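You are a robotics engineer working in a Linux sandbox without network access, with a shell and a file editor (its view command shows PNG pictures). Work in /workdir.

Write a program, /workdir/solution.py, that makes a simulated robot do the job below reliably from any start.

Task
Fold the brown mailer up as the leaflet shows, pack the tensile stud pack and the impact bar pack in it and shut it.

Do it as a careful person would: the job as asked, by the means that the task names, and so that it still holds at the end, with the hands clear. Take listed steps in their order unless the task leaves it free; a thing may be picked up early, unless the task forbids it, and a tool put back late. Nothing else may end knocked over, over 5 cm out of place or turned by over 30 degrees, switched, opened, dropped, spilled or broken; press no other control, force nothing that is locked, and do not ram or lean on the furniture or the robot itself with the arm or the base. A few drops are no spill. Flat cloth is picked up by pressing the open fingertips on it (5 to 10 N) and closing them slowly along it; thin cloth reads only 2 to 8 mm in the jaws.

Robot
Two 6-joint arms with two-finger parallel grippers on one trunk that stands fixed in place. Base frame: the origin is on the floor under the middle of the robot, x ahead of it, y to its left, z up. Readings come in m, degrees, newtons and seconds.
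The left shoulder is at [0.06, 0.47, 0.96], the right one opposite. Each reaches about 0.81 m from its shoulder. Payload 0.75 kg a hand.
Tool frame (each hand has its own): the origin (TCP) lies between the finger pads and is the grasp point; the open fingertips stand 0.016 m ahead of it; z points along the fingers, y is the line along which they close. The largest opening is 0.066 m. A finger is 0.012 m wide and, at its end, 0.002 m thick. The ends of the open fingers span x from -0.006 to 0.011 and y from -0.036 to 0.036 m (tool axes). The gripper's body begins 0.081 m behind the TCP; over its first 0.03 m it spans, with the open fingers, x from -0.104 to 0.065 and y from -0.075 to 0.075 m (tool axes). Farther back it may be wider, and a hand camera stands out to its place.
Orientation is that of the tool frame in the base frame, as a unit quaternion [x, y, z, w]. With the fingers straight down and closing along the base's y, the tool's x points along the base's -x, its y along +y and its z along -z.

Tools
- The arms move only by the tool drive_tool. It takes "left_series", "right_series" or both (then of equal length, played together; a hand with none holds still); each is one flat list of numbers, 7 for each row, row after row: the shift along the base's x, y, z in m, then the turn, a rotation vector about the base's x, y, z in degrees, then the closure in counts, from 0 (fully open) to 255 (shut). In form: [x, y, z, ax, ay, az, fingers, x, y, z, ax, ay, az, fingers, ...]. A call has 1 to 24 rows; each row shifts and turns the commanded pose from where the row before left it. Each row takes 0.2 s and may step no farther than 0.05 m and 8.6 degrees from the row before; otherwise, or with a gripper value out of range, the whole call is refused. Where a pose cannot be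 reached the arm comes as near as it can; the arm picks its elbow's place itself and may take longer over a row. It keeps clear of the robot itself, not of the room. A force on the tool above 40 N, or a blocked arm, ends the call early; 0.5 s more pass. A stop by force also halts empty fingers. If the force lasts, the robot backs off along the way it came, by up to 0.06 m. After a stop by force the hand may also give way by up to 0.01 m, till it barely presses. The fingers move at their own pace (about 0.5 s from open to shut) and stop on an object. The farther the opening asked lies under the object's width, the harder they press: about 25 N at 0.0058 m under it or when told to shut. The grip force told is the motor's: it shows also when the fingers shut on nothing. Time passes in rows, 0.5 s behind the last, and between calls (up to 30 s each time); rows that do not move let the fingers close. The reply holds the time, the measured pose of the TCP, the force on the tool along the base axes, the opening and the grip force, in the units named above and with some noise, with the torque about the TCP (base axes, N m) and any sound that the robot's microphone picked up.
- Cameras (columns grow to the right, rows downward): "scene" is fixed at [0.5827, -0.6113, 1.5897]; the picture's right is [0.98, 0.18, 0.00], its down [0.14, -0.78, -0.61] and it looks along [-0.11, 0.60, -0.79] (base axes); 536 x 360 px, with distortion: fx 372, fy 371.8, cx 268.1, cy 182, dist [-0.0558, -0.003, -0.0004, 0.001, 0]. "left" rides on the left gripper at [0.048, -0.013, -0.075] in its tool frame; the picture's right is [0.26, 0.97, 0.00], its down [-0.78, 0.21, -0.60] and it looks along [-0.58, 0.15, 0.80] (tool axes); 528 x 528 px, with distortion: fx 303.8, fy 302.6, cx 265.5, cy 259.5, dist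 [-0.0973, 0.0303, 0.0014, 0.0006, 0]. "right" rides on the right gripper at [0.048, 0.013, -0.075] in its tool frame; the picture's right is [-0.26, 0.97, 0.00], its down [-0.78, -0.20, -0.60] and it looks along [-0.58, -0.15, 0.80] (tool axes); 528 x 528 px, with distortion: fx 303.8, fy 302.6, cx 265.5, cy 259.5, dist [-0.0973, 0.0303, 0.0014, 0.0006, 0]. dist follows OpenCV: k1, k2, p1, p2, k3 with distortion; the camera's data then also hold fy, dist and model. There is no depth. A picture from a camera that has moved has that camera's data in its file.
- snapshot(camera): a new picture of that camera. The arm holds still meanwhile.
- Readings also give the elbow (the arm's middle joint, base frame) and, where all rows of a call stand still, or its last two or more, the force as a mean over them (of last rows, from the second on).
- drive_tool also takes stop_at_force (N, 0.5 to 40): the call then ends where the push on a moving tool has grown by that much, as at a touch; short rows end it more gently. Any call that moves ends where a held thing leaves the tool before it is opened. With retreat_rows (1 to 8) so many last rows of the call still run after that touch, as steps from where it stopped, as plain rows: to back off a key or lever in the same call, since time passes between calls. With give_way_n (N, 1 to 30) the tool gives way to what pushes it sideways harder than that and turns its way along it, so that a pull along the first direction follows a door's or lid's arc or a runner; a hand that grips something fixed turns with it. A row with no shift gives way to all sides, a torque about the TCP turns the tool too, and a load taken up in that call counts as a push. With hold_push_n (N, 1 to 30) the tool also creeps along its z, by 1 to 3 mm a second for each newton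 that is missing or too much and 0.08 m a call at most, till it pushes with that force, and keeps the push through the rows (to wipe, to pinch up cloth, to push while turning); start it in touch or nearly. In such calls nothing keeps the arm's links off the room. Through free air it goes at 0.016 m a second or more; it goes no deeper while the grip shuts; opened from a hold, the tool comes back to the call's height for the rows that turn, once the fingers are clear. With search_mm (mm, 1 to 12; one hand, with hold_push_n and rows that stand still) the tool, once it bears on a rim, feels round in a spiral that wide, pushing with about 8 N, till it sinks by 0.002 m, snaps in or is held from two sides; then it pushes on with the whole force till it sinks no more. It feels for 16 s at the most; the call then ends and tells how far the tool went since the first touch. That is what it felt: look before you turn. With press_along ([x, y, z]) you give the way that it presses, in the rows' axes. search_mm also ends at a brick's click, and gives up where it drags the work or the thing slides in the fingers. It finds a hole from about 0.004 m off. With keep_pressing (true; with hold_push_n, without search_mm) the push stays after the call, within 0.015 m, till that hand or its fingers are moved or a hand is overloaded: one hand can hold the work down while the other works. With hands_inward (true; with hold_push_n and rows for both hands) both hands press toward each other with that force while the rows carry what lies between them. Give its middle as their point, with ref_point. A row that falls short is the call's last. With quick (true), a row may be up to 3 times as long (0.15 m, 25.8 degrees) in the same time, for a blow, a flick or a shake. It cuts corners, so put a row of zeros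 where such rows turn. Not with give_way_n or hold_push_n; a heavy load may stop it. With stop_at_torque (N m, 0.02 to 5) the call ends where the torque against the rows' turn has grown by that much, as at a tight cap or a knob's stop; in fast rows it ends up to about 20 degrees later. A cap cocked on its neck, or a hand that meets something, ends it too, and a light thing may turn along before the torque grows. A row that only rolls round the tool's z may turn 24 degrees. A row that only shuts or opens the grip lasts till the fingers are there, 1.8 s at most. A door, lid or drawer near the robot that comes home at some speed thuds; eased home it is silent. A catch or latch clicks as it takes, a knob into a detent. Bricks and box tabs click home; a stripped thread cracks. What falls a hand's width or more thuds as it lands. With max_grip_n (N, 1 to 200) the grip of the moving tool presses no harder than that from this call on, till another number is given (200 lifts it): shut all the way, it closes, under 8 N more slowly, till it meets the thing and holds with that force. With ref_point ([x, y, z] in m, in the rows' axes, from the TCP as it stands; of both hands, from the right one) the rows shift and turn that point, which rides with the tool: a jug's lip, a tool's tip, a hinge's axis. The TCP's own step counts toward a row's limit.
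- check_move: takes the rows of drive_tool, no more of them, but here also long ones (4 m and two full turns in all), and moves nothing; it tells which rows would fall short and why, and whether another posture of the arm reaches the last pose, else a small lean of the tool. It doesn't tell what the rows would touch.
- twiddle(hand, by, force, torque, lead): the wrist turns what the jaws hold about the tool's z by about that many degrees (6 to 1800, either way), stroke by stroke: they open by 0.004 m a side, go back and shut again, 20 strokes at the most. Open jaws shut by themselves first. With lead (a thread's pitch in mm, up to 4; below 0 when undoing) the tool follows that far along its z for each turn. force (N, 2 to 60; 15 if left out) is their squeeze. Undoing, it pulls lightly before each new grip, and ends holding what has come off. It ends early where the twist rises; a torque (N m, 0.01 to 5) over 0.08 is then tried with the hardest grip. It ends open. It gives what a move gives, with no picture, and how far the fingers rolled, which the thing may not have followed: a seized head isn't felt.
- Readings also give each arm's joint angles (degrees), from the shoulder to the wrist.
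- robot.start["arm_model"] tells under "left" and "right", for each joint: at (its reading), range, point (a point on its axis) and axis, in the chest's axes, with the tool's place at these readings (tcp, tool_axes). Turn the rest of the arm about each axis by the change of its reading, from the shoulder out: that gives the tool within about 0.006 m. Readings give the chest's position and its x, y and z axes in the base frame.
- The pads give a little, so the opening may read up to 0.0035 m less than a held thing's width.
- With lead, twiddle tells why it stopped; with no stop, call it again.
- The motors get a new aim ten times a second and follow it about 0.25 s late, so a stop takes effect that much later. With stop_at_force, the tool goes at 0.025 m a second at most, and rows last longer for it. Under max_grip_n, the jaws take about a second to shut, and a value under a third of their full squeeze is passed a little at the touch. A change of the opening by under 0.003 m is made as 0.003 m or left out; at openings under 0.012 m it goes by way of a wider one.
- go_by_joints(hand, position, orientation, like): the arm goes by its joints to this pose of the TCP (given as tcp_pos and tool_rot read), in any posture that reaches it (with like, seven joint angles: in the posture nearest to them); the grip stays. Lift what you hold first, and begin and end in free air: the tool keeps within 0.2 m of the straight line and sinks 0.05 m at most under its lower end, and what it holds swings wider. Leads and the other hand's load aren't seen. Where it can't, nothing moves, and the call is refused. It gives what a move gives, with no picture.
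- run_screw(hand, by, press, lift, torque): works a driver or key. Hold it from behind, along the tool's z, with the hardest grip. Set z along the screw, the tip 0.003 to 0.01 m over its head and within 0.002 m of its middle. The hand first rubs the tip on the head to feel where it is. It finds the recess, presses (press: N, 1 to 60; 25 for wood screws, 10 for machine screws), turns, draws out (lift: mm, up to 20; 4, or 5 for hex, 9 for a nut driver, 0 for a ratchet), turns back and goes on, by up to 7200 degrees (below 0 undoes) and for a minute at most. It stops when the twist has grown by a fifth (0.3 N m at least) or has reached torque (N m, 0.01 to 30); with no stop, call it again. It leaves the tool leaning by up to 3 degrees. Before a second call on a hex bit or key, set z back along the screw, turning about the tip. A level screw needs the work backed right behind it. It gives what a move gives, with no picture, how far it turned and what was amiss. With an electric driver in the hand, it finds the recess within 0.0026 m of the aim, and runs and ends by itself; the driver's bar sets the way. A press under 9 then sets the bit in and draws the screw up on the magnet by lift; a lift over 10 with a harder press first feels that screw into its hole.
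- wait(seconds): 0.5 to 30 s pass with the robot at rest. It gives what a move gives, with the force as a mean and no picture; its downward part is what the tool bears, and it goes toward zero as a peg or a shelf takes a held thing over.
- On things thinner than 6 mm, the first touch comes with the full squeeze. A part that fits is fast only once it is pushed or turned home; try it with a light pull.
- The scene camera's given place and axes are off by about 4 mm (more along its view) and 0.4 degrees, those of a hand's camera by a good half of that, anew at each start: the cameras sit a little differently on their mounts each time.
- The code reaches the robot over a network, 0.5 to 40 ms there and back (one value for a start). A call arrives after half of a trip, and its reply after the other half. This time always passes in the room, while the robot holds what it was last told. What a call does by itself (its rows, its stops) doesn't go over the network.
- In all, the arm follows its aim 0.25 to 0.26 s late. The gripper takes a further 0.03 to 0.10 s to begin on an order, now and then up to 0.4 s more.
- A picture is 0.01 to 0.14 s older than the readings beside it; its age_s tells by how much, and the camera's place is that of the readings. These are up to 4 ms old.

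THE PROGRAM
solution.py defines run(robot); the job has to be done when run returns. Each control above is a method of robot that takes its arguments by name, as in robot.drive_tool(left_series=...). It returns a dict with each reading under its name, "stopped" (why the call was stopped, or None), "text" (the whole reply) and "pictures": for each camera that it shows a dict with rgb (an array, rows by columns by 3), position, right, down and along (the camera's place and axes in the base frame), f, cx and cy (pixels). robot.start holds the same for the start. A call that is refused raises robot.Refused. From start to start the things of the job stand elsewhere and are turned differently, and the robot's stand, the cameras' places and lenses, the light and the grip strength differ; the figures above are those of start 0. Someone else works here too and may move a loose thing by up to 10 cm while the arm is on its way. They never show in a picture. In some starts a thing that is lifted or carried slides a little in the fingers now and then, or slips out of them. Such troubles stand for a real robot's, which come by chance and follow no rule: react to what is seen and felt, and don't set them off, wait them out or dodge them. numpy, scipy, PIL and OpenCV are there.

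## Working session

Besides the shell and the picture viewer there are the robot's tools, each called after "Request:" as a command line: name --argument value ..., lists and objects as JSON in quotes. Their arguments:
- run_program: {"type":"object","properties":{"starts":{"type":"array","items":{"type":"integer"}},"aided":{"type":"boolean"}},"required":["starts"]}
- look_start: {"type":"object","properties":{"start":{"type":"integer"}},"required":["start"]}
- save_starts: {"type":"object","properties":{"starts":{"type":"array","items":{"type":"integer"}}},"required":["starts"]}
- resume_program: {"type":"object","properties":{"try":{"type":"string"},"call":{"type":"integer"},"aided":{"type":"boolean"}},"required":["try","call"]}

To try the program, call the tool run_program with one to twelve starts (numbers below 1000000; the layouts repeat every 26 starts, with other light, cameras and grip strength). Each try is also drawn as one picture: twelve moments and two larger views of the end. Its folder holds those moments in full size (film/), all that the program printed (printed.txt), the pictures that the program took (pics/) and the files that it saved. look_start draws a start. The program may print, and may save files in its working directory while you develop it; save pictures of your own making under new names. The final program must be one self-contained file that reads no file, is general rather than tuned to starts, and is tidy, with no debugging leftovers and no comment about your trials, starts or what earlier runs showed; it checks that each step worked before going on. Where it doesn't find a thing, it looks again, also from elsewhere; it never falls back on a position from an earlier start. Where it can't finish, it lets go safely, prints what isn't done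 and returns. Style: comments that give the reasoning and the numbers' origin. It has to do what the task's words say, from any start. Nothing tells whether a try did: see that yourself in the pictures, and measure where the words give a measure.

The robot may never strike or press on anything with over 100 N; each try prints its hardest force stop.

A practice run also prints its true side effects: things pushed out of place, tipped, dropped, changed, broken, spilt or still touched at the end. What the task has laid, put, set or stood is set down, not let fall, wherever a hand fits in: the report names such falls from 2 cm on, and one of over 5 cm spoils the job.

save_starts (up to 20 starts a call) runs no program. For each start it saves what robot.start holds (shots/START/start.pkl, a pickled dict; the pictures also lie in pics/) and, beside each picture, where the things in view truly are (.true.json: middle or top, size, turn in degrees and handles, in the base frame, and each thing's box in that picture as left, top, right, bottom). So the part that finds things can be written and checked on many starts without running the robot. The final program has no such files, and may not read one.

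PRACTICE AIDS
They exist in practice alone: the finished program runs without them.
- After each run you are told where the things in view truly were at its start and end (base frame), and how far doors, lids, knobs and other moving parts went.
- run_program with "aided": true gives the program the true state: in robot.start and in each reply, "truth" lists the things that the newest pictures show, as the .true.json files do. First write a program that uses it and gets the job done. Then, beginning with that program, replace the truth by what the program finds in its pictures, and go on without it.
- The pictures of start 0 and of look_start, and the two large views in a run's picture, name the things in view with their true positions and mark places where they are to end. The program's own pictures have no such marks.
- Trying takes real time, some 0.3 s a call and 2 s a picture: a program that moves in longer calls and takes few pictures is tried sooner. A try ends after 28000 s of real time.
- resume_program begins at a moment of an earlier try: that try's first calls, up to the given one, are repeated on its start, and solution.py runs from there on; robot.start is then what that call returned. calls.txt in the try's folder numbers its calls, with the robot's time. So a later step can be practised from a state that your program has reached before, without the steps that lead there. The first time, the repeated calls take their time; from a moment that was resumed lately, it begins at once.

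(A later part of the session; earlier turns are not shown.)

```bash
cd /workdir; cat dev/plan2.py dev/stage.py dev/job.py
```

```text
def spin(axis,deg):
    K=np.cross(np.eye(3),axis); t=np.radians(deg)[...,None,None]; return np.eye(3)+np.sin(t)*K+(1-np.cos(t))*(K@K)
def arc(c,r,th,out,up=EZ,off=0.):
    t=np.radians(th); e=np.cos(t)*out+np.sin(t)*up; n=np.sin(t)*out-np.cos(t)*up; return np.asarray(c,float)+r*e+off*n
def place(x,y,yaw): return pose(rot([0,0,yaw]),[x,y,741.4])
class Reach:
    def __init__(s,ch):
        T,p,a=ch.fk(np.zeros(6),True); s.ch=ch; s.S=p[1]; s.a=a; s.R0=T[:3,:3]; s.w=ap(inv(T),p[4]); s.er=np.cross(a[1],EZ)
        s.L=np.linalg.norm([p[2]-p[1],p[4]-p[2]],axis=1); s.p0=[np.arctan2(-d[2],d@s.er) for d in(p[2]-p[1],p[4]-p[2])]
        s.E=np.column_stack([a[3],a[4],np.cross(a[3],a[4])])
    def __call__(s,T):
        W=T[:,:3,:3]@s.w+T[:,:3,3]; d=W-s.S; x,y=d@s.er,d@s.a[1]; az=np.degrees(np.arctan2(y,x)); r=np.hypot(x,y); D=np.hypot(r,d[:,2]); l1,l2=s.L
        pit=np.arctan2(-d[:,2],r); p1=pit-np.arccos(np.clip((D*D+l1*l1-l2*l2)/(2*D*l1),-1,1)); p2=pit+np.arccos(np.clip((D*D+l2*l2-l1*l1)/(2*D*l2),-1,1))
        q2=np.degrees(p1-s.p0[0]); q23=np.degrees(p2-s.p0[1]); A=spin(EZ,az); M=s.E.T@np.swapaxes(A@spin(s.a[1],q23),1,2)@T[:,:3,:3]@s.R0.T@s.E
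        q=np.column_stack([az*s.a[0][2],q2,q23-q2,*np.degrees([np.arctan2(M[:,1,0],-M[:,2,0]),np.arccos(np.clip(M[:,0,0],-1,1)),np.arctan2(M[:,0,1],M[:,0,2])])])
        elbow=s.S+l1*(np.cos(p1)[:,None]*(A@s.er)-np.sin(p1)[:,None]*EZ)
        return q,W,elbow,l1+l2-D
FINGER=np.array([(4.5,1.5,12,4),(4.5,4,-2,9),(2,9,-22,15),(-12,13,-46,15),(12,13,-46,15),(0,13,-66,20)],float)
BODY=np.array([(0,y,-88,24) for y in(-56,-20,20,56)]+[(48,0,-77,22),(-45,0,-108,30),(-78,0,-108,30),(0,0,-120,34),(0,0,-160,36),(0,0,-200,36)],float)
FOREARM=np.array([.17,.34,.5,.67,.84,1]); RAD=np.r_[FINGER[:,3],FINGER[:,3],BODY[:,3],[32]*6]; NF=2*len(FINGER)
BOXES=np.array([(0,0,-87.5,25,75,12.5),(45,0,-77,20,28,15),(-64.5,0,-110,39.5,28,29.5),(0,0,-165,32,36,65)],np.float32)
CORNERS=np.array([(x,y,16.) for x in(0,9.5) for y in(-2,2)])
def balls(a,T,w):
    q,W,E,slack=Reach(a.ch)(T); F=FINGER[:,:3]+[0,w/2,0]; C=np.vstack([F,F*[1,-1,1],BODY[:,:3]])
    return np.concatenate([C@np.swapaxes(T[:,:3,:3],1,2)+T[:,None,:3,3],W[:,None]+(E-W)[:,None]*FOREARM[:,None]],1),q,slack
def gap_box(P,T,half,rad=RAD):
    d=abs((P-T[:3,3])@T[:3,:3])-half; return np.linalg.norm(np.maximum(d,0),axis=-1)+np.minimum(d.max(-1),0)-rad
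def hand_gaps(T,w,P):
    """least distances of the points P from the fingers and from the gripper's body, for each pose"""
    if not len(P): return np.full((2,len(T)),99.)
    P=P[np.linalg.norm(P-T[:,:3,3].mean(0),axis=1)<290]
    if not len(P): return np.full((2,len(T)),99.)
    R=T[:,:3,:3].astype(np.float32); P=(P-T[0,:3,3]).astype(np.float32); o=np.einsum('ni,nij->jn',T[:,:3,3]-T[0,:3,3],T[:,:3,:3]).astype(np.float32)
    x,y,z=[R[:,:,k]@P.T-o[k][:,None] for k in range(3)]; y=abs(y); t=y-np.float32(w/2); a=16-z; f=np.maximum(-t,-a)
    for g in((t-2-.39*a)/1.073,(x-10-.27*a)/1.036,(-x-.5-.42*a)/1.085,np.maximum(t,abs(x))-27,a-97): np.maximum(f,g,out=f)
    body=np.min([np.maximum(np.maximum(abs(x-c[0])-c[3],y-c[4]),abs(z-c[2])-c[5]).min(1) for c in BOXES],0)
    return np.array([f.min(1),body])
def panel_points(poly,step=7.,grid=16.):
    P=[a+(b-a)*u for a,b in zip(poly,np.roll(poly,-1,0)) for u in np.arange(0,1,1/np.ceil(np.linalg.norm(b-a)/step))]; lo,hi=poly.min(0),poly.max(0)
    P+=[(x,y) for x in np.arange(lo[0]+grid/2,hi[0],grid) for y in np.arange(lo[1]+grid/2,hi[1],grid) if cv2.pointPolygonTest(poly.astype(np.float32),(x,y),True)>4]
    return np.c_[P,np.zeros(len(P))]
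CLOUD={n:panel_points(p['poly']) for n,p in PANELS.items()}
def card(B,ang,names=HINGES):
    T=panel_poses(np.eye(4),ang); P=np.vstack([np.zeros((0,3))]+[ap(T[n],CLOUD[n]) for n in names]); return ap(B,P[P[:,2]>4])
PLATE=(pose(p=[30,0,810]),np.array([150,600,20.]))
EASY=dict(mount=30,elbow=10,reach=30,limit=12,wrist=20,plate=25,table=15,things=25,hands=35,body=25,finger=9,touch=12)
def penalty(m): return sum(10*(np.maximum(1-v/EASY[k],0))**2+100*(v<0) for k,v in m.items())
def margins(b,h,T,w,cloud,touch=(),avoid=None,keep=None,things=None):
    a=b.A[h]; P,q,slack=balls(a,T,w); lim=a.ch.lim; qq=q-a.off
    m=dict(mount=(np.linalg.norm(P[:,:-3,:2]-SH[h][:2],axis=2)-RAD[:-3]).min(1)-80,elbow=160-q[:,2],reach=slack-12,limit=np.minimum(qq-lim[:,0],lim[:,1]-qq).min(1)-3,wrist=q[:,4]-10,plate=gap_box(P,*PLATE).min(1)-3,table=(P[:,NF:,2]-RAD[NF:]).min(1)-b.B0[2,3])
    things=list(b.things.values()) if things is None else things
    if things: m['things']=np.min([gap_box(P,*t).min(1) for t in things],0)
    k=np.arange(len(T))
    def prune(n):
        nonlocal k,m,P
        if keep is not None and len(k)>n: i=np.argsort(penalty(m)+keep[k])[:n]; k=k[i]; P=P[i]; m={n_:v[i] for n_,v in m.items()}
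    prune(1500)
    if avoid is None: o=b.A[OTHER[h]]; avoid=swept(o,[(o.goal,o.width)])
    if len(avoid):
        Q=P.reshape(-1,3); d=np.sqrt(np.maximum((Q*Q).sum(1)[:,None]+(avoid[:,:3]**2).sum(1)-2*Q@avoid[:,:3].T,0))-avoid[:,3]; m['hands']=(d.min(1).reshape(len(P),-1)-RAD).min(1)
    prune(900); f,body=hand_gaps(T[k],w,cloud)-1.4; ft,bt=hand_gaps(T[k],w,touch)-1.4
    m.update(finger=f,body=np.minimum(body,bt)-2,touch=ft+12)
    return m,q[k],k
OTHER=dict(left='right',right='left')
def swept(a,poses):
    S=np.vstack([np.c_[balls(a,T[None],w)[0][0],RAD] for T,w in poses]); return S[np.unique(np.round(S/[14,14,14,6]),axis=0,return_index=True)[1]]
def all_orientations(top=72,step=9,roll=15):
    R=[]
    for l in range(0,top+1,step):
        n=max(1,round(360*np.sin(np.radians(l))/step))
        for az in np.arange(n)*360/n: R.append(rot(hor(az+90)*l)@spin(EZ,np.arange(0,360,roll))@DOWN)
    return np.concatenate(R)
ANY=all_orientations()
def tilted(out,lean,side,flip): return rot(np.cross(EZ,out)*lean)@rot(out*side)@frame(-EZ,out*flip)
class At:
    """one waypoint with its choice of tool orientations, in the box frame"""
    def __init__(s,p,R=ANY,w=0.,pt=TIP,n=None,cost=0.,ang={},touch=(),skip=(),back=0.,f=(0,0,0),things=None,B=None):
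        s.R=R=np.asarray(R); s.w=w; s.ang=ang; s.touch=touch; s.skip=skip; s.f=np.asarray(f,float); s.things=things; s.cost=cost+np.zeros(len(R)); s.pt=np.broadcast_to(np.asarray(pt,float),(len(R),3))
        s.p=np.asarray(p,float)-back*R[:,:,2]
        if n is not None: s.p=s.p-np.outer((np.einsum('nij,kj,i->nk',R,CORNERS-TIP,n)).max(1),n)
        s.T=np.tile(np.eye(4),(len(R),1,1)); s.T[:,:3,:3]=R; s.T[:,:3,3]=s.p-np.einsum('nij,nj->ni',R,s.pt); s.B=B
class Way:
    """the chosen pose of a waypoint"""
    @property
    def T(s): return (s.b.B0 if s.B is None else s.B)@s.local
    def __init__(s,b,at,i): s.b=b; s.B=at.B; s.local=at.T[i]; s.R=at.R[i]; s.p=at.p[i]; s.pt=at.pt[i]; s.w=at.w; s.f=at.f; s.ang=at.ang; s.i=i
def plan(b,h,S,tag='',avoid=None,extra=(),turn=30.,stiff=1.,strict=True,same=False):
    """the chain of orientations through the waypoints S that keeps best clear and turns least"""
    def scene(s):
        B=b.B0 if s.B is None else s.B; ang={**b.ang,**s.ang}; names=[n for n in HINGES if n not in s.touch and n not in s.skip]
        M=b.B0 if B is I4 else B; return B,np.vstack([card(M,ang,names),*extra]),card(M,ang,s.touch)
    C=[scene(s) for s in S]; L=[]; picks=[]
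    if same:
        bound=sum(penalty(margins(b,h,B@s.T,s.w,(),(),(),None,s.things)[0])+s.cost for s,(B,_,_) in zip(S,C)); order=np.argsort(bound); total=np.inf
        for k in np.array_split(order,len(order)//400+1):
            if bound[k[0]]>=min(total,150) and picks: break
            M=[margins(b,h,B@s.T[k],s.w,cloud,touch,avoid,None,s.things) for s,(B,cloud,touch) in zip(S,C)]; c=sum(penalty(m)+s.cost[k] for s,(m,_,_) in zip(S,M))+sum(200*(abs(u[1]-v[1]).max(1)>60) for u,v in zip(M,M[1:])); i=c.argmin()
            if c[i]<total: total=c[i]; picks=[(k[i],q[i],{n:v[i] for n,v in m.items()}) for m,q,_ in M]
    else:
        for s,(B,cloud,touch) in zip(S,C):
            m,q,k=margins(b,h,B@s.T,s.w,cloud,touch,avoid,s.cost,s.things); c=penalty(m)+s.cost[k]; R=s.R[k].reshape(-1,9); prev=None
            if L:
                c0,q0,R0=L[-1][:3]; d=np.degrees(np.arccos(np.clip((R@R0.T-1)/2,-1,1))); dq=np.max([abs(q[:,j,None]-q0[:,j]) for j in(3,5)],0)
                t=c0+200*(dq>60)+stiff*(d/12)**2+(dq/40)**2+200*(d>turn); prev=t.argmin(1); c=c+t.min(1)
            L.append((c,q,R,prev,k,m))
        i=L[-1][0].argmin(); total=L[-1][0][i]
        for c,q,R,prev,k,m in L[::-1]:
            picks.insert(0,(k[i],q[i],{n:v[i] for n,v in m.items()})); i=i if prev is None else prev[i]
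    out=[]; low={}
    for s,(B,_,_),(i,q,m) in zip(S,C,picks):
        out.append(Way(b,s,i)); out[-1].q=q; out[-1].low={n:round(v) for n,v in m.items() if v<EASY[n]*.6}
        for n,v in m.items(): low[n]=min(low.get(n,99),v)
    b.last=total; b.low={k:round(v) for k,v in low.items() if v<EASY[k]*.6}
    if tag: log('plan',tag,h,round(total),b.low)
    if strict and total>=100+10*len(S): raise Stop()
    return out
def travel(b,h,T,w=None,v=55.,extra=()):
    a=b.A[h]; rc=Reach(a.ch); q0=a.qd+a.off; q1=a.ch.ik(T,rc(T[None])[0][0])[0]; cloud=np.vstack([card(b.B0,b.ang),*extra]); w0=a.width; w=w0 if w is None else w; best=None
    def lifted(T,z,pull):
        p=T[:3,3]; return rc(pose(T[:3,:3],p+[0,0,z]+pull*unit((SH[h]-p)*[1,1,0]))[None])[0][0]
    for cost,z,pull in((0,0,0),(1,60,0),(2,60,80),(2.5,130,40),(3,130,140),(4,200,120),(4.5,60,200),(5,260,200)):
        K=[q0,q1] if z==0 else [q0,lifted(a.goal,z,pull),lifted(T,z,pull),q1]; Q=[]
        for qa,qb in zip(K,K[1:]):
            n=int((abs(qb-qa)*[1.9,1.9,1.5,1.2,1.2,1]).max()/(v/5)*1.3)+1; Q+=list(qa+(qb-qa)*((np.arange(n)+1)/n)[:,None])
        m,*_=margins(b,h,np.array([a.ch.fk(q) for q in Q]),max(w,w0),cloud); m['body']=np.minimum(m['body'],m.pop('finger')); c=penalty(m).max()+cost
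        if not best or c<best[0]: best=(c,Q,m)
        if best[0]<=cost+.5: break
    if best[0]>8: log('travel',h,{k:round(x.min()) for k,x in best[2].items() if x.min()<EASY[k]*.6})
    a.g=cnt(w); rows=[]
    Q=[q0]+best[1]
    for q in Q[1:-1]+[Q[-2]+(Q[-1]-Q[-2])*u for u in(.55,.85,1)]:
        q=q-a.off; A,C=a.ch.fk(a.qd),a.ch.fk(q); n=int(max(np.linalg.norm((A-C)[:3,3])/40,np.linalg.norm(rv(A[:3,:3].T@C[:3,:3]))/7))+1; qa=a.qd
        rows+=[a.rowq(qa+(q-qa)*(k+1)/n) for k in range(n)]
    b.drive({h:rows}); a.learn()
def over(v,lo,hi): return np.maximum(np.maximum(lo-v,v-hi),0)
STAGE=dict(via=lambda x,y,a:(over(x,260,395)/10)**2+(over(y,10,200)/10)**2,
    back=lambda x,y,a:(over(x,240,385)/10)**2+(over(y,10,235)/10)**2+(over(a,-66,-8)/3)**2,
    front=lambda x,y,a:(over(x-2.5*np.maximum(-62-a,0),325,410)/5)**2+(over(y,20,130)/10)**2+(over(a,-87,-50)/2)**2+(over(x,0,400)/10)**2,
    sides=lambda x,y,a:(over(x,345,385)/10)**2+(over(y,25,120)/10)**2+(over(a,-94,-85)/2)**2,
    close=lambda x,y,a:(over(x,365,385)/12)**2+(over(y,35,62)/10)**2+(over(a,-88,-80)/3)**2)
def footprint(ang):
    T=panel_poses(I4,ang); P=np.vstack([ap(T[n],panel_points(PANELS[n]['poly'],18.,999.)) for n in NAMES]); return P[P[:,2]<25]*[1,1,0]
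def laid(X,P):
    c,s=np.cos(np.radians(X[:,2:])),np.sin(np.radians(X[:,2:])); return np.stack([X[:,:1]+c*P[:,0]-s*P[:,1],X[:,1:2]+s*P[:,0]+c*P[:,1],0*c*P[:,0]+750],-1)
def board_gap(b,X,P): return gap_box(laid(X,P),*b.things['board'],0).min(1)
def pose_cost(b,X,stage):
    """how badly the mailer lies at X (rows of x, y, yaw) for a stage"""
    on_mat=lambda *P:ap(inv(b.mat),laid(X,V(*P)))[...,:2]; c=STAGE[stage](*X.T)
    c=c+(over(on_mat((98,-61),(-98,-61))[...,1].min(1),-265,999)/15)**2+(over(on_mat((60,0),(-60,0))[...,1].min(1),-215,999)/10)**2+(over(abs(on_mat((0,0))[:,0]).max(1),0,160)/25)**2
    rim=lambda *P:(abs(abs(on_mat(*P)).max(2)-193)<11).sum(1)*1.5
    if stage=='back': c=c+(over(on_mat((-112,225))[:,0,1],-999,118)/5)**2
    else: c=c+(over(on_mat((-137,140),(137,140))[...,1].max(1),-999,170)/10)**2
    if stage=='front': c=c+rim((50,-120))+(over(board_gap(b,X,V((50,-135))),25,999)/8)**2
    if stage=='sides': c=c+rim((222,0),(-222,0))+(over(board_gap(b,X,V((235,0))),30,999)/10)**2
    return c
LOW,STEP,SIZE=V(235,5,-98),V(10,10,4),(18,24,23)
def choose_pose(b,stages):
    """where the mailer should lie for the first of these stages (and the later ones, if that costs little), and the way there"""
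    X0=V(*b.B0[:2,3],yaw_of(b.B0)); P=footprint(b.ang); X=LOW+STEP*np.indices(SIZE).reshape(3,-1).T; gap0=board_gap(b,X0[None],P)[0]
    gap=np.concatenate([board_gap(b,x,P) for x in np.array_split(X,20)]); least=min(gap0-1.5,10)
    cost=lambda X:pose_cost(b,X,stages[0])+sum(np.minimum(pose_cost(b,X,s),2)*.6 for s in stages[1:])
    far=lambda A,B:np.linalg.norm((A-B)*[1,1,2.5],axis=-1); c=cost(X)+(over(gap,20,999)/8)**2+100*(gap<5)+(4 if stages[0]=='back' else 2)+far(X,X0)/150; stay=cost(X0[None])[0]+(over(gap0,12,999)/8)**2*(stages[0]!='back')
    def clear(A,B):
        Q=A+(B-A)*np.linspace(.1,1,10)[:,None,None]; return ndimage.map_coordinates(gap.reshape(SIZE),np.moveaxis((Q-LOW)/STEP,-1,0),order=1,mode='nearest').min(0)>=least
    M=X[clear(X0,X)&(pose_cost(b,X,'via')<2)]
    for i in np.argsort(c)[:300]:
        if c[i]>=stay: break
        if clear(X0,X[i][None])[0]: return [place(*X[i])]
        via=M[clear(M,X[i])]
        if len(via): return [place(*via[(far(via,X0)+far(via,X[i])).argmin()]),place(*X[i])]
    return []
def rest_height(b,p):
    """the height of the middle of a pack that lies flat at p"""
    inside=lambda T,*half:(abs(ap(inv(T),p)[:2])<half).all()
    return b.B0[2,3]+(15.1 if inside(b.board,75,100) else 9.9 if inside(b.B0,92,60) else 7.1 if inside(b.mat,200,200) else 5.1)
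def pack_view(b,P):
    a=b.R; T,q,c=view_poses(b,'right',P.T[:3,3],(200,250,300),90); eyes=(T@a.HE)[:,:3,3]; D=eyes-P.T[:3,3]; cams=c+np.linalg.norm(D,axis=1)/40+(np.linalg.norm(D[:,:2],axis=1)/D[:,2])**2*3+abs(q-a.qd).max(1)/50
    travel(b,'right',T[cams.argmin()],66); b.take(b.r.wait(seconds=.5)); return b.snap('right')
def see_pack(b,P,known=True):
    for k in range(not known,3):
        L=P.label()
        if k:
            X=near(b.board,150,4,87,6) if k==1 else grid((230,800,5),(-420,300,5),(0,180,8)); L.T[2,3]=b.B0[2,3]+12; search(L,b.snap('scene'),X,3,24); P.T=L.T
        cam=pack_view(b,P); L=P.label(); search(L,cam,near(L.T,36 if k else 15,3,15,3),2.5,32); L.T[2,3]=rest_height(b,L.T[:3,3]); search(L,cam,near(L.T,12,1.5,6,2),2.5,32); share=refine(L,[cam],(5,5,.5,.3,.3,4),(5,3,2,2))
        if b.truth:
            t=b.truth[P.name]; T=pose(rot(EZ*t['yaw']),np.array(t['centre'])*1000); dump((cam,P.name,T),f'pack_{b.n}.pkl'); log('  see',P.name[:3],k,'%.2f'%share,T[:3,3].round(),t['yaw'],t['tilt'],'err',(L.T-T)[:3,3].round(1),round(wrap(yaw_of(L.T)-t['yaw'],180),1),'in box',ap(inv(b.B()),T[:3,3]).round(),round(wrap(t['yaw']-yaw_of(b.B()),180)))
            if USE_TRUTH and (share<.6 or np.linalg.norm((L.T-T)[:3,3])>4): P.T=T; return
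        if share>.6: P.T=pose(rot(EZ*yaw_of(L.T)),L.T[:3,3]); return
    raise Stop()
def drag(b,W):
    R=Hand(b,'right'); R.arrive(W[:2]); R.follow(W[2:3],v=20); R.go((W[2].T,-EZ*5,None),hold=1,free=False); R.go((W[3].T,-EZ*5,None),v=40,free=False); R.say('dragged'); R.go((W[3].T,O,None),W[4].T)
def held(b,P,rel):
    cam=b.snap('right'); L=P.label(b.R.T@rel); share=refine(L,[cam],(4,4,3,5,5,5),(25,16,10,6,3,2)); D=inv(rel)@inv(b.R.T)@L.T; log('  held %.2f'%share,L.count,round(b.R.w),D[:3,3].round(1),rv(D[:3,:3]).round(1)); dump((cam,P.name,b.R.T@rel),f'held_{b.n}.pkl')
def carry(b,P,W,G):
    R=Hand(b,'right'); R.arrive(W[:2]); held(b,P,inv(b.R.T)@P.T); R.follow(W[2:3],80,free=True); b.settle('right'); pinch(b,'right',10); R.say('grip'); need(abs(R.a.w-P.size[1])<5); rel=inv(b.R.T)@P.T
    R.go(W[3].T,v=60); held(b,P,rel); R.go(*[w.T for w in W[4:11]],v=120); b.settle('right'); R.say('over'); held(b,P,rel); P.T=b.R.T@rel; need(abs(R.a.w-P.size[1])<5)
    R.go(W[11].T,v=20,hold=1,free=False); R.say('down'); release(b,'right',P.size[1]+7); R.go(W[12].T,v=40); P.T=G
def push_back(b):
    R=Hand(b,'right'); b.grip('right',255,3); U=ANY[ANY[:,2,2]<-.8]
    S=[At(R.aim,[R.R],pt=R.a.pt)]+[At(p,U,n=EY,cost=(U[:,0,1]*3)**2) for p in((0,-26,36),(0,-31,9),(0,15,9),(0,5,40),(0,0,90))]
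    W=R.plan(S,'push',turn=25); R.follow(W[1:3],free=True); R.follow(W[3:4],v=25); R.follow(W[4:],free=True)
def in_box(b,P): p=ap(inv(b.B0),P.cloud); return (abs(p[:,:2])<(93,63)).all() and p[:,2].max()<42
def put_in(b,P,G,o):
    R=Hand(b,'right'); travel(b,'left',PARK['left'])
    for k in range(6):
        see_pack(b,P,P.seen); P.seen=True
        if in_box(b,P): return
        if not in_box(b,o): see_pack(b,o,o.seen); o.seen=True
        kind,Q,W,T=choose_move(b,P,b.B0@G,[o]); log('move',kind,Q.name,round(b.last),b.low); need(b.last<150)
        if kind=='drag': drag(b,W); Q.T=T; continue
        carry(b,Q,W,T)
        if kind=='in' and P is b.packs[0]: push_back(b); P.T=b.B0@pose(p=[0,37,10])
        else: R.go(R.T(R.aim+EZ*70))
def wings(b):
    L,R=Hand(b,'left'),Hand(b,'right'); L.names=R.names=('wingL','wingR','lid','back','tuck')
    def let_go(s,sx): release(b,s.h); p=s.aim-s.R[:,2]*30; s.go(s.T(p),s.T(p+(sx*35,0,10)),s.T(p+(sx*45,0,70)),v=60)
    WL=L.plan(wing_way(b,'L',b.ang['lid']),'wing',avoid=(),same=True); WR=R.plan(wing_way(b,'R',-2),'wing',avoid=(),same=True)
    L.arrive(WL[:2]); glance(b,'right'); L.follow(WL[2:3],80,free=True); b.settle('left'); pinch(b,'left'); L.say('pinched'); L.follow(WL[3:6],v=40); b.ang['lid']=-2; L.say('up',True)
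    R.arrive(WR[:3]); pinch(b,'right'); R.say('pinched')
    b.go(left=[w.T for w in WL[6:16]],right=[w.T for w in WR[6:16]],v=40,w=25,free=False); b.ang.update(lid=46,wingL=90,wingR=90); L.dwell(10); let_go(L,-1); L.say('L free',True)
    W=L.plan(lid_way(b,-10,75,(47,54,61,68)),'lid'); L.arrive(W[:2]); L.follow(W[2:3],v=25,hold=2); let_go(R,1); R.say('R free',True)
    L.follow(W[3:],v=40,hold=2); L.dwell(25); L.say('held',True); b.ang['lid']=52; L.follow(W[-2:0:-1],loaded=False,v=50); L.leave(); look(b,lid=(-10,75),tuck=(-14,14),wingL=(0,96,4),wingR=(0,96,4))
def tuck(b):
    L,R=Hand(b,'left'),Hand(b,'right'); L.names=R.names=('wingL','wingR','lid','back','tuck'); t0=b.ang['tuck']; T=[]
    if t0<35: T=R.plan(tuck_way(b,'R'),'tuck',avoid=(),same=True); b.ang['tuck']=50
    C=R.plan(corner_way(b,1),'corner',avoid=(),same=True); b.ang['tuck']=t0
    S=L.plan(backstop_way(b),'stop',avoid=volume(b,'right',T+C),same=True); L.arrive(S[:2]); glance(b,'right'); L.follow(S[2:],v=20,hold=1); L.say('stop'); b.holder=('left',0)
    if T:
        R.arrive(T[:3]); pinch(b,'right'); R.say('pinched'); R.follow(T[4:10],w=30); R.say('bent',True)
        R.dwell(10); R.follow(T[10:12]); release(b,'right'); b.ang['tuck']=50; R.follow(T[13:],v=60,free=True); R.look(lid=(36,70),tuck=(0,80)); b.mark('creased')
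    C=R.plan(corner_way(b,1),'corner',same=True); R.arrive(C[:2])
    for w in C[2:]: R.follow([w],v=30); R.say(f'corner {w.ang}',True)
    b.ang.update(lid=73,tuck=100); R.leave(); L.leave(); look(b,lid=(40,94),tuck=(20,116,3))
def press_home(b):
    L=Hand(b,'left'); L.names=('wingL','wingR','lid','back','tuck','front')
    W=L.plan(lid_way(b,0,95,(b.ang['lid'],82,91),4),'lid'); L.arrive(W[:2]); L.follow(W[2:],v=25,hold=2)
    L.to(L.p,f=-EZ*8,hold=3); L.dwell(25); b.ang.update(lid=91,tuck=89); L.leave(); look(b,lid=(60,96,1))
STAGES=['back','front','sides','close']
def position(b,stage):
    for _ in range(4):
        W=choose_pose(b,STAGES[STAGES.index(stage):])
        if not W: break
        log('position',stage,[(*map(round,T[:2,3]),round(yaw_of(T))) for T in W]); (move_box if b.ang['back']>60 else shift)(b,W[0])
def withdraw(b):
    b.holder=None
    for h in HANDS:
        s=Hand(b,h); s.a.qd=s.a.q.copy(); s.a.f=O; b.drive({h:[s.a.send()]})
        if s.a.pinching: release(b,h,min(66,s.a.w+12))
        try: s.leave()
        except (Stop,RuntimeError): log('withdraw',*where())
    look(b,**{n:(b.ang[n]-40,b.ang[n]+40,3) for n in b.busy})
def step(b,name,stage,done,op,tries=3):
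    for k in range(tries):
        if done(): break
        b.mark(name); log('=====',name,k)
        try: position(b,stage); op()
        except (Stop,RuntimeError): log('FAILED',*where()); withdraw(b)
    log('DONE' if done() else 'GAVE UP',name,{k:round(v) for k,v in b.true.items() if abs(v)>1.5}); need(done())
def job(b,last=''):
    A=lambda n:b.ang[n]; eared=lambda:max(A(e+k) for e in('fear','bear') for k in'LR')>40; T,I=b.packs
    steps=[('back','back',lambda:A('back')>70 or eared(),lambda:raise_back(b)),('front','front',lambda:A('front')>72 or eared(),lambda:raise_front(b))]
    steps+=[('ears'+k,'sides',lambda k=k:min(A('fear'+k),A('bear'+k))>=75,lambda k=k:fold_ears(b,k)) for k in'RL']+[('side'+k,'sides',lambda k=k:k in b.latched,lambda k=k:roll_side(b,k)) for k in'RL']
    steps+=[('tensile','close',lambda:in_box(b,T),lambda:put_in(b,T,pose(p=[0,-5,10]),I)),('impact','close',lambda:in_box(b,I),lambda:put_in(b,I,pose(rot(EZ*90),[30,-19,10]),T))]
    steps+=[('wings','close',lambda:A('lid')>42 and min(A('wingL'),A('wingR'))>60,lambda:(look(b),wings(b))),('tuck','close',lambda:A('tuck')>80,lambda:tuck(b)),('press','close',lambda:A('lid')+A('back')>177,lambda:press_home(b))]
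    for s in steps:
        step(b,*s)
        if s[0]==last: break
    b.mark('end')
def begin(robot):
    b=Bot(robot); survey(b); b.packs=[Pack(n,b.board) for n in KINDS]; look(b); return b
```

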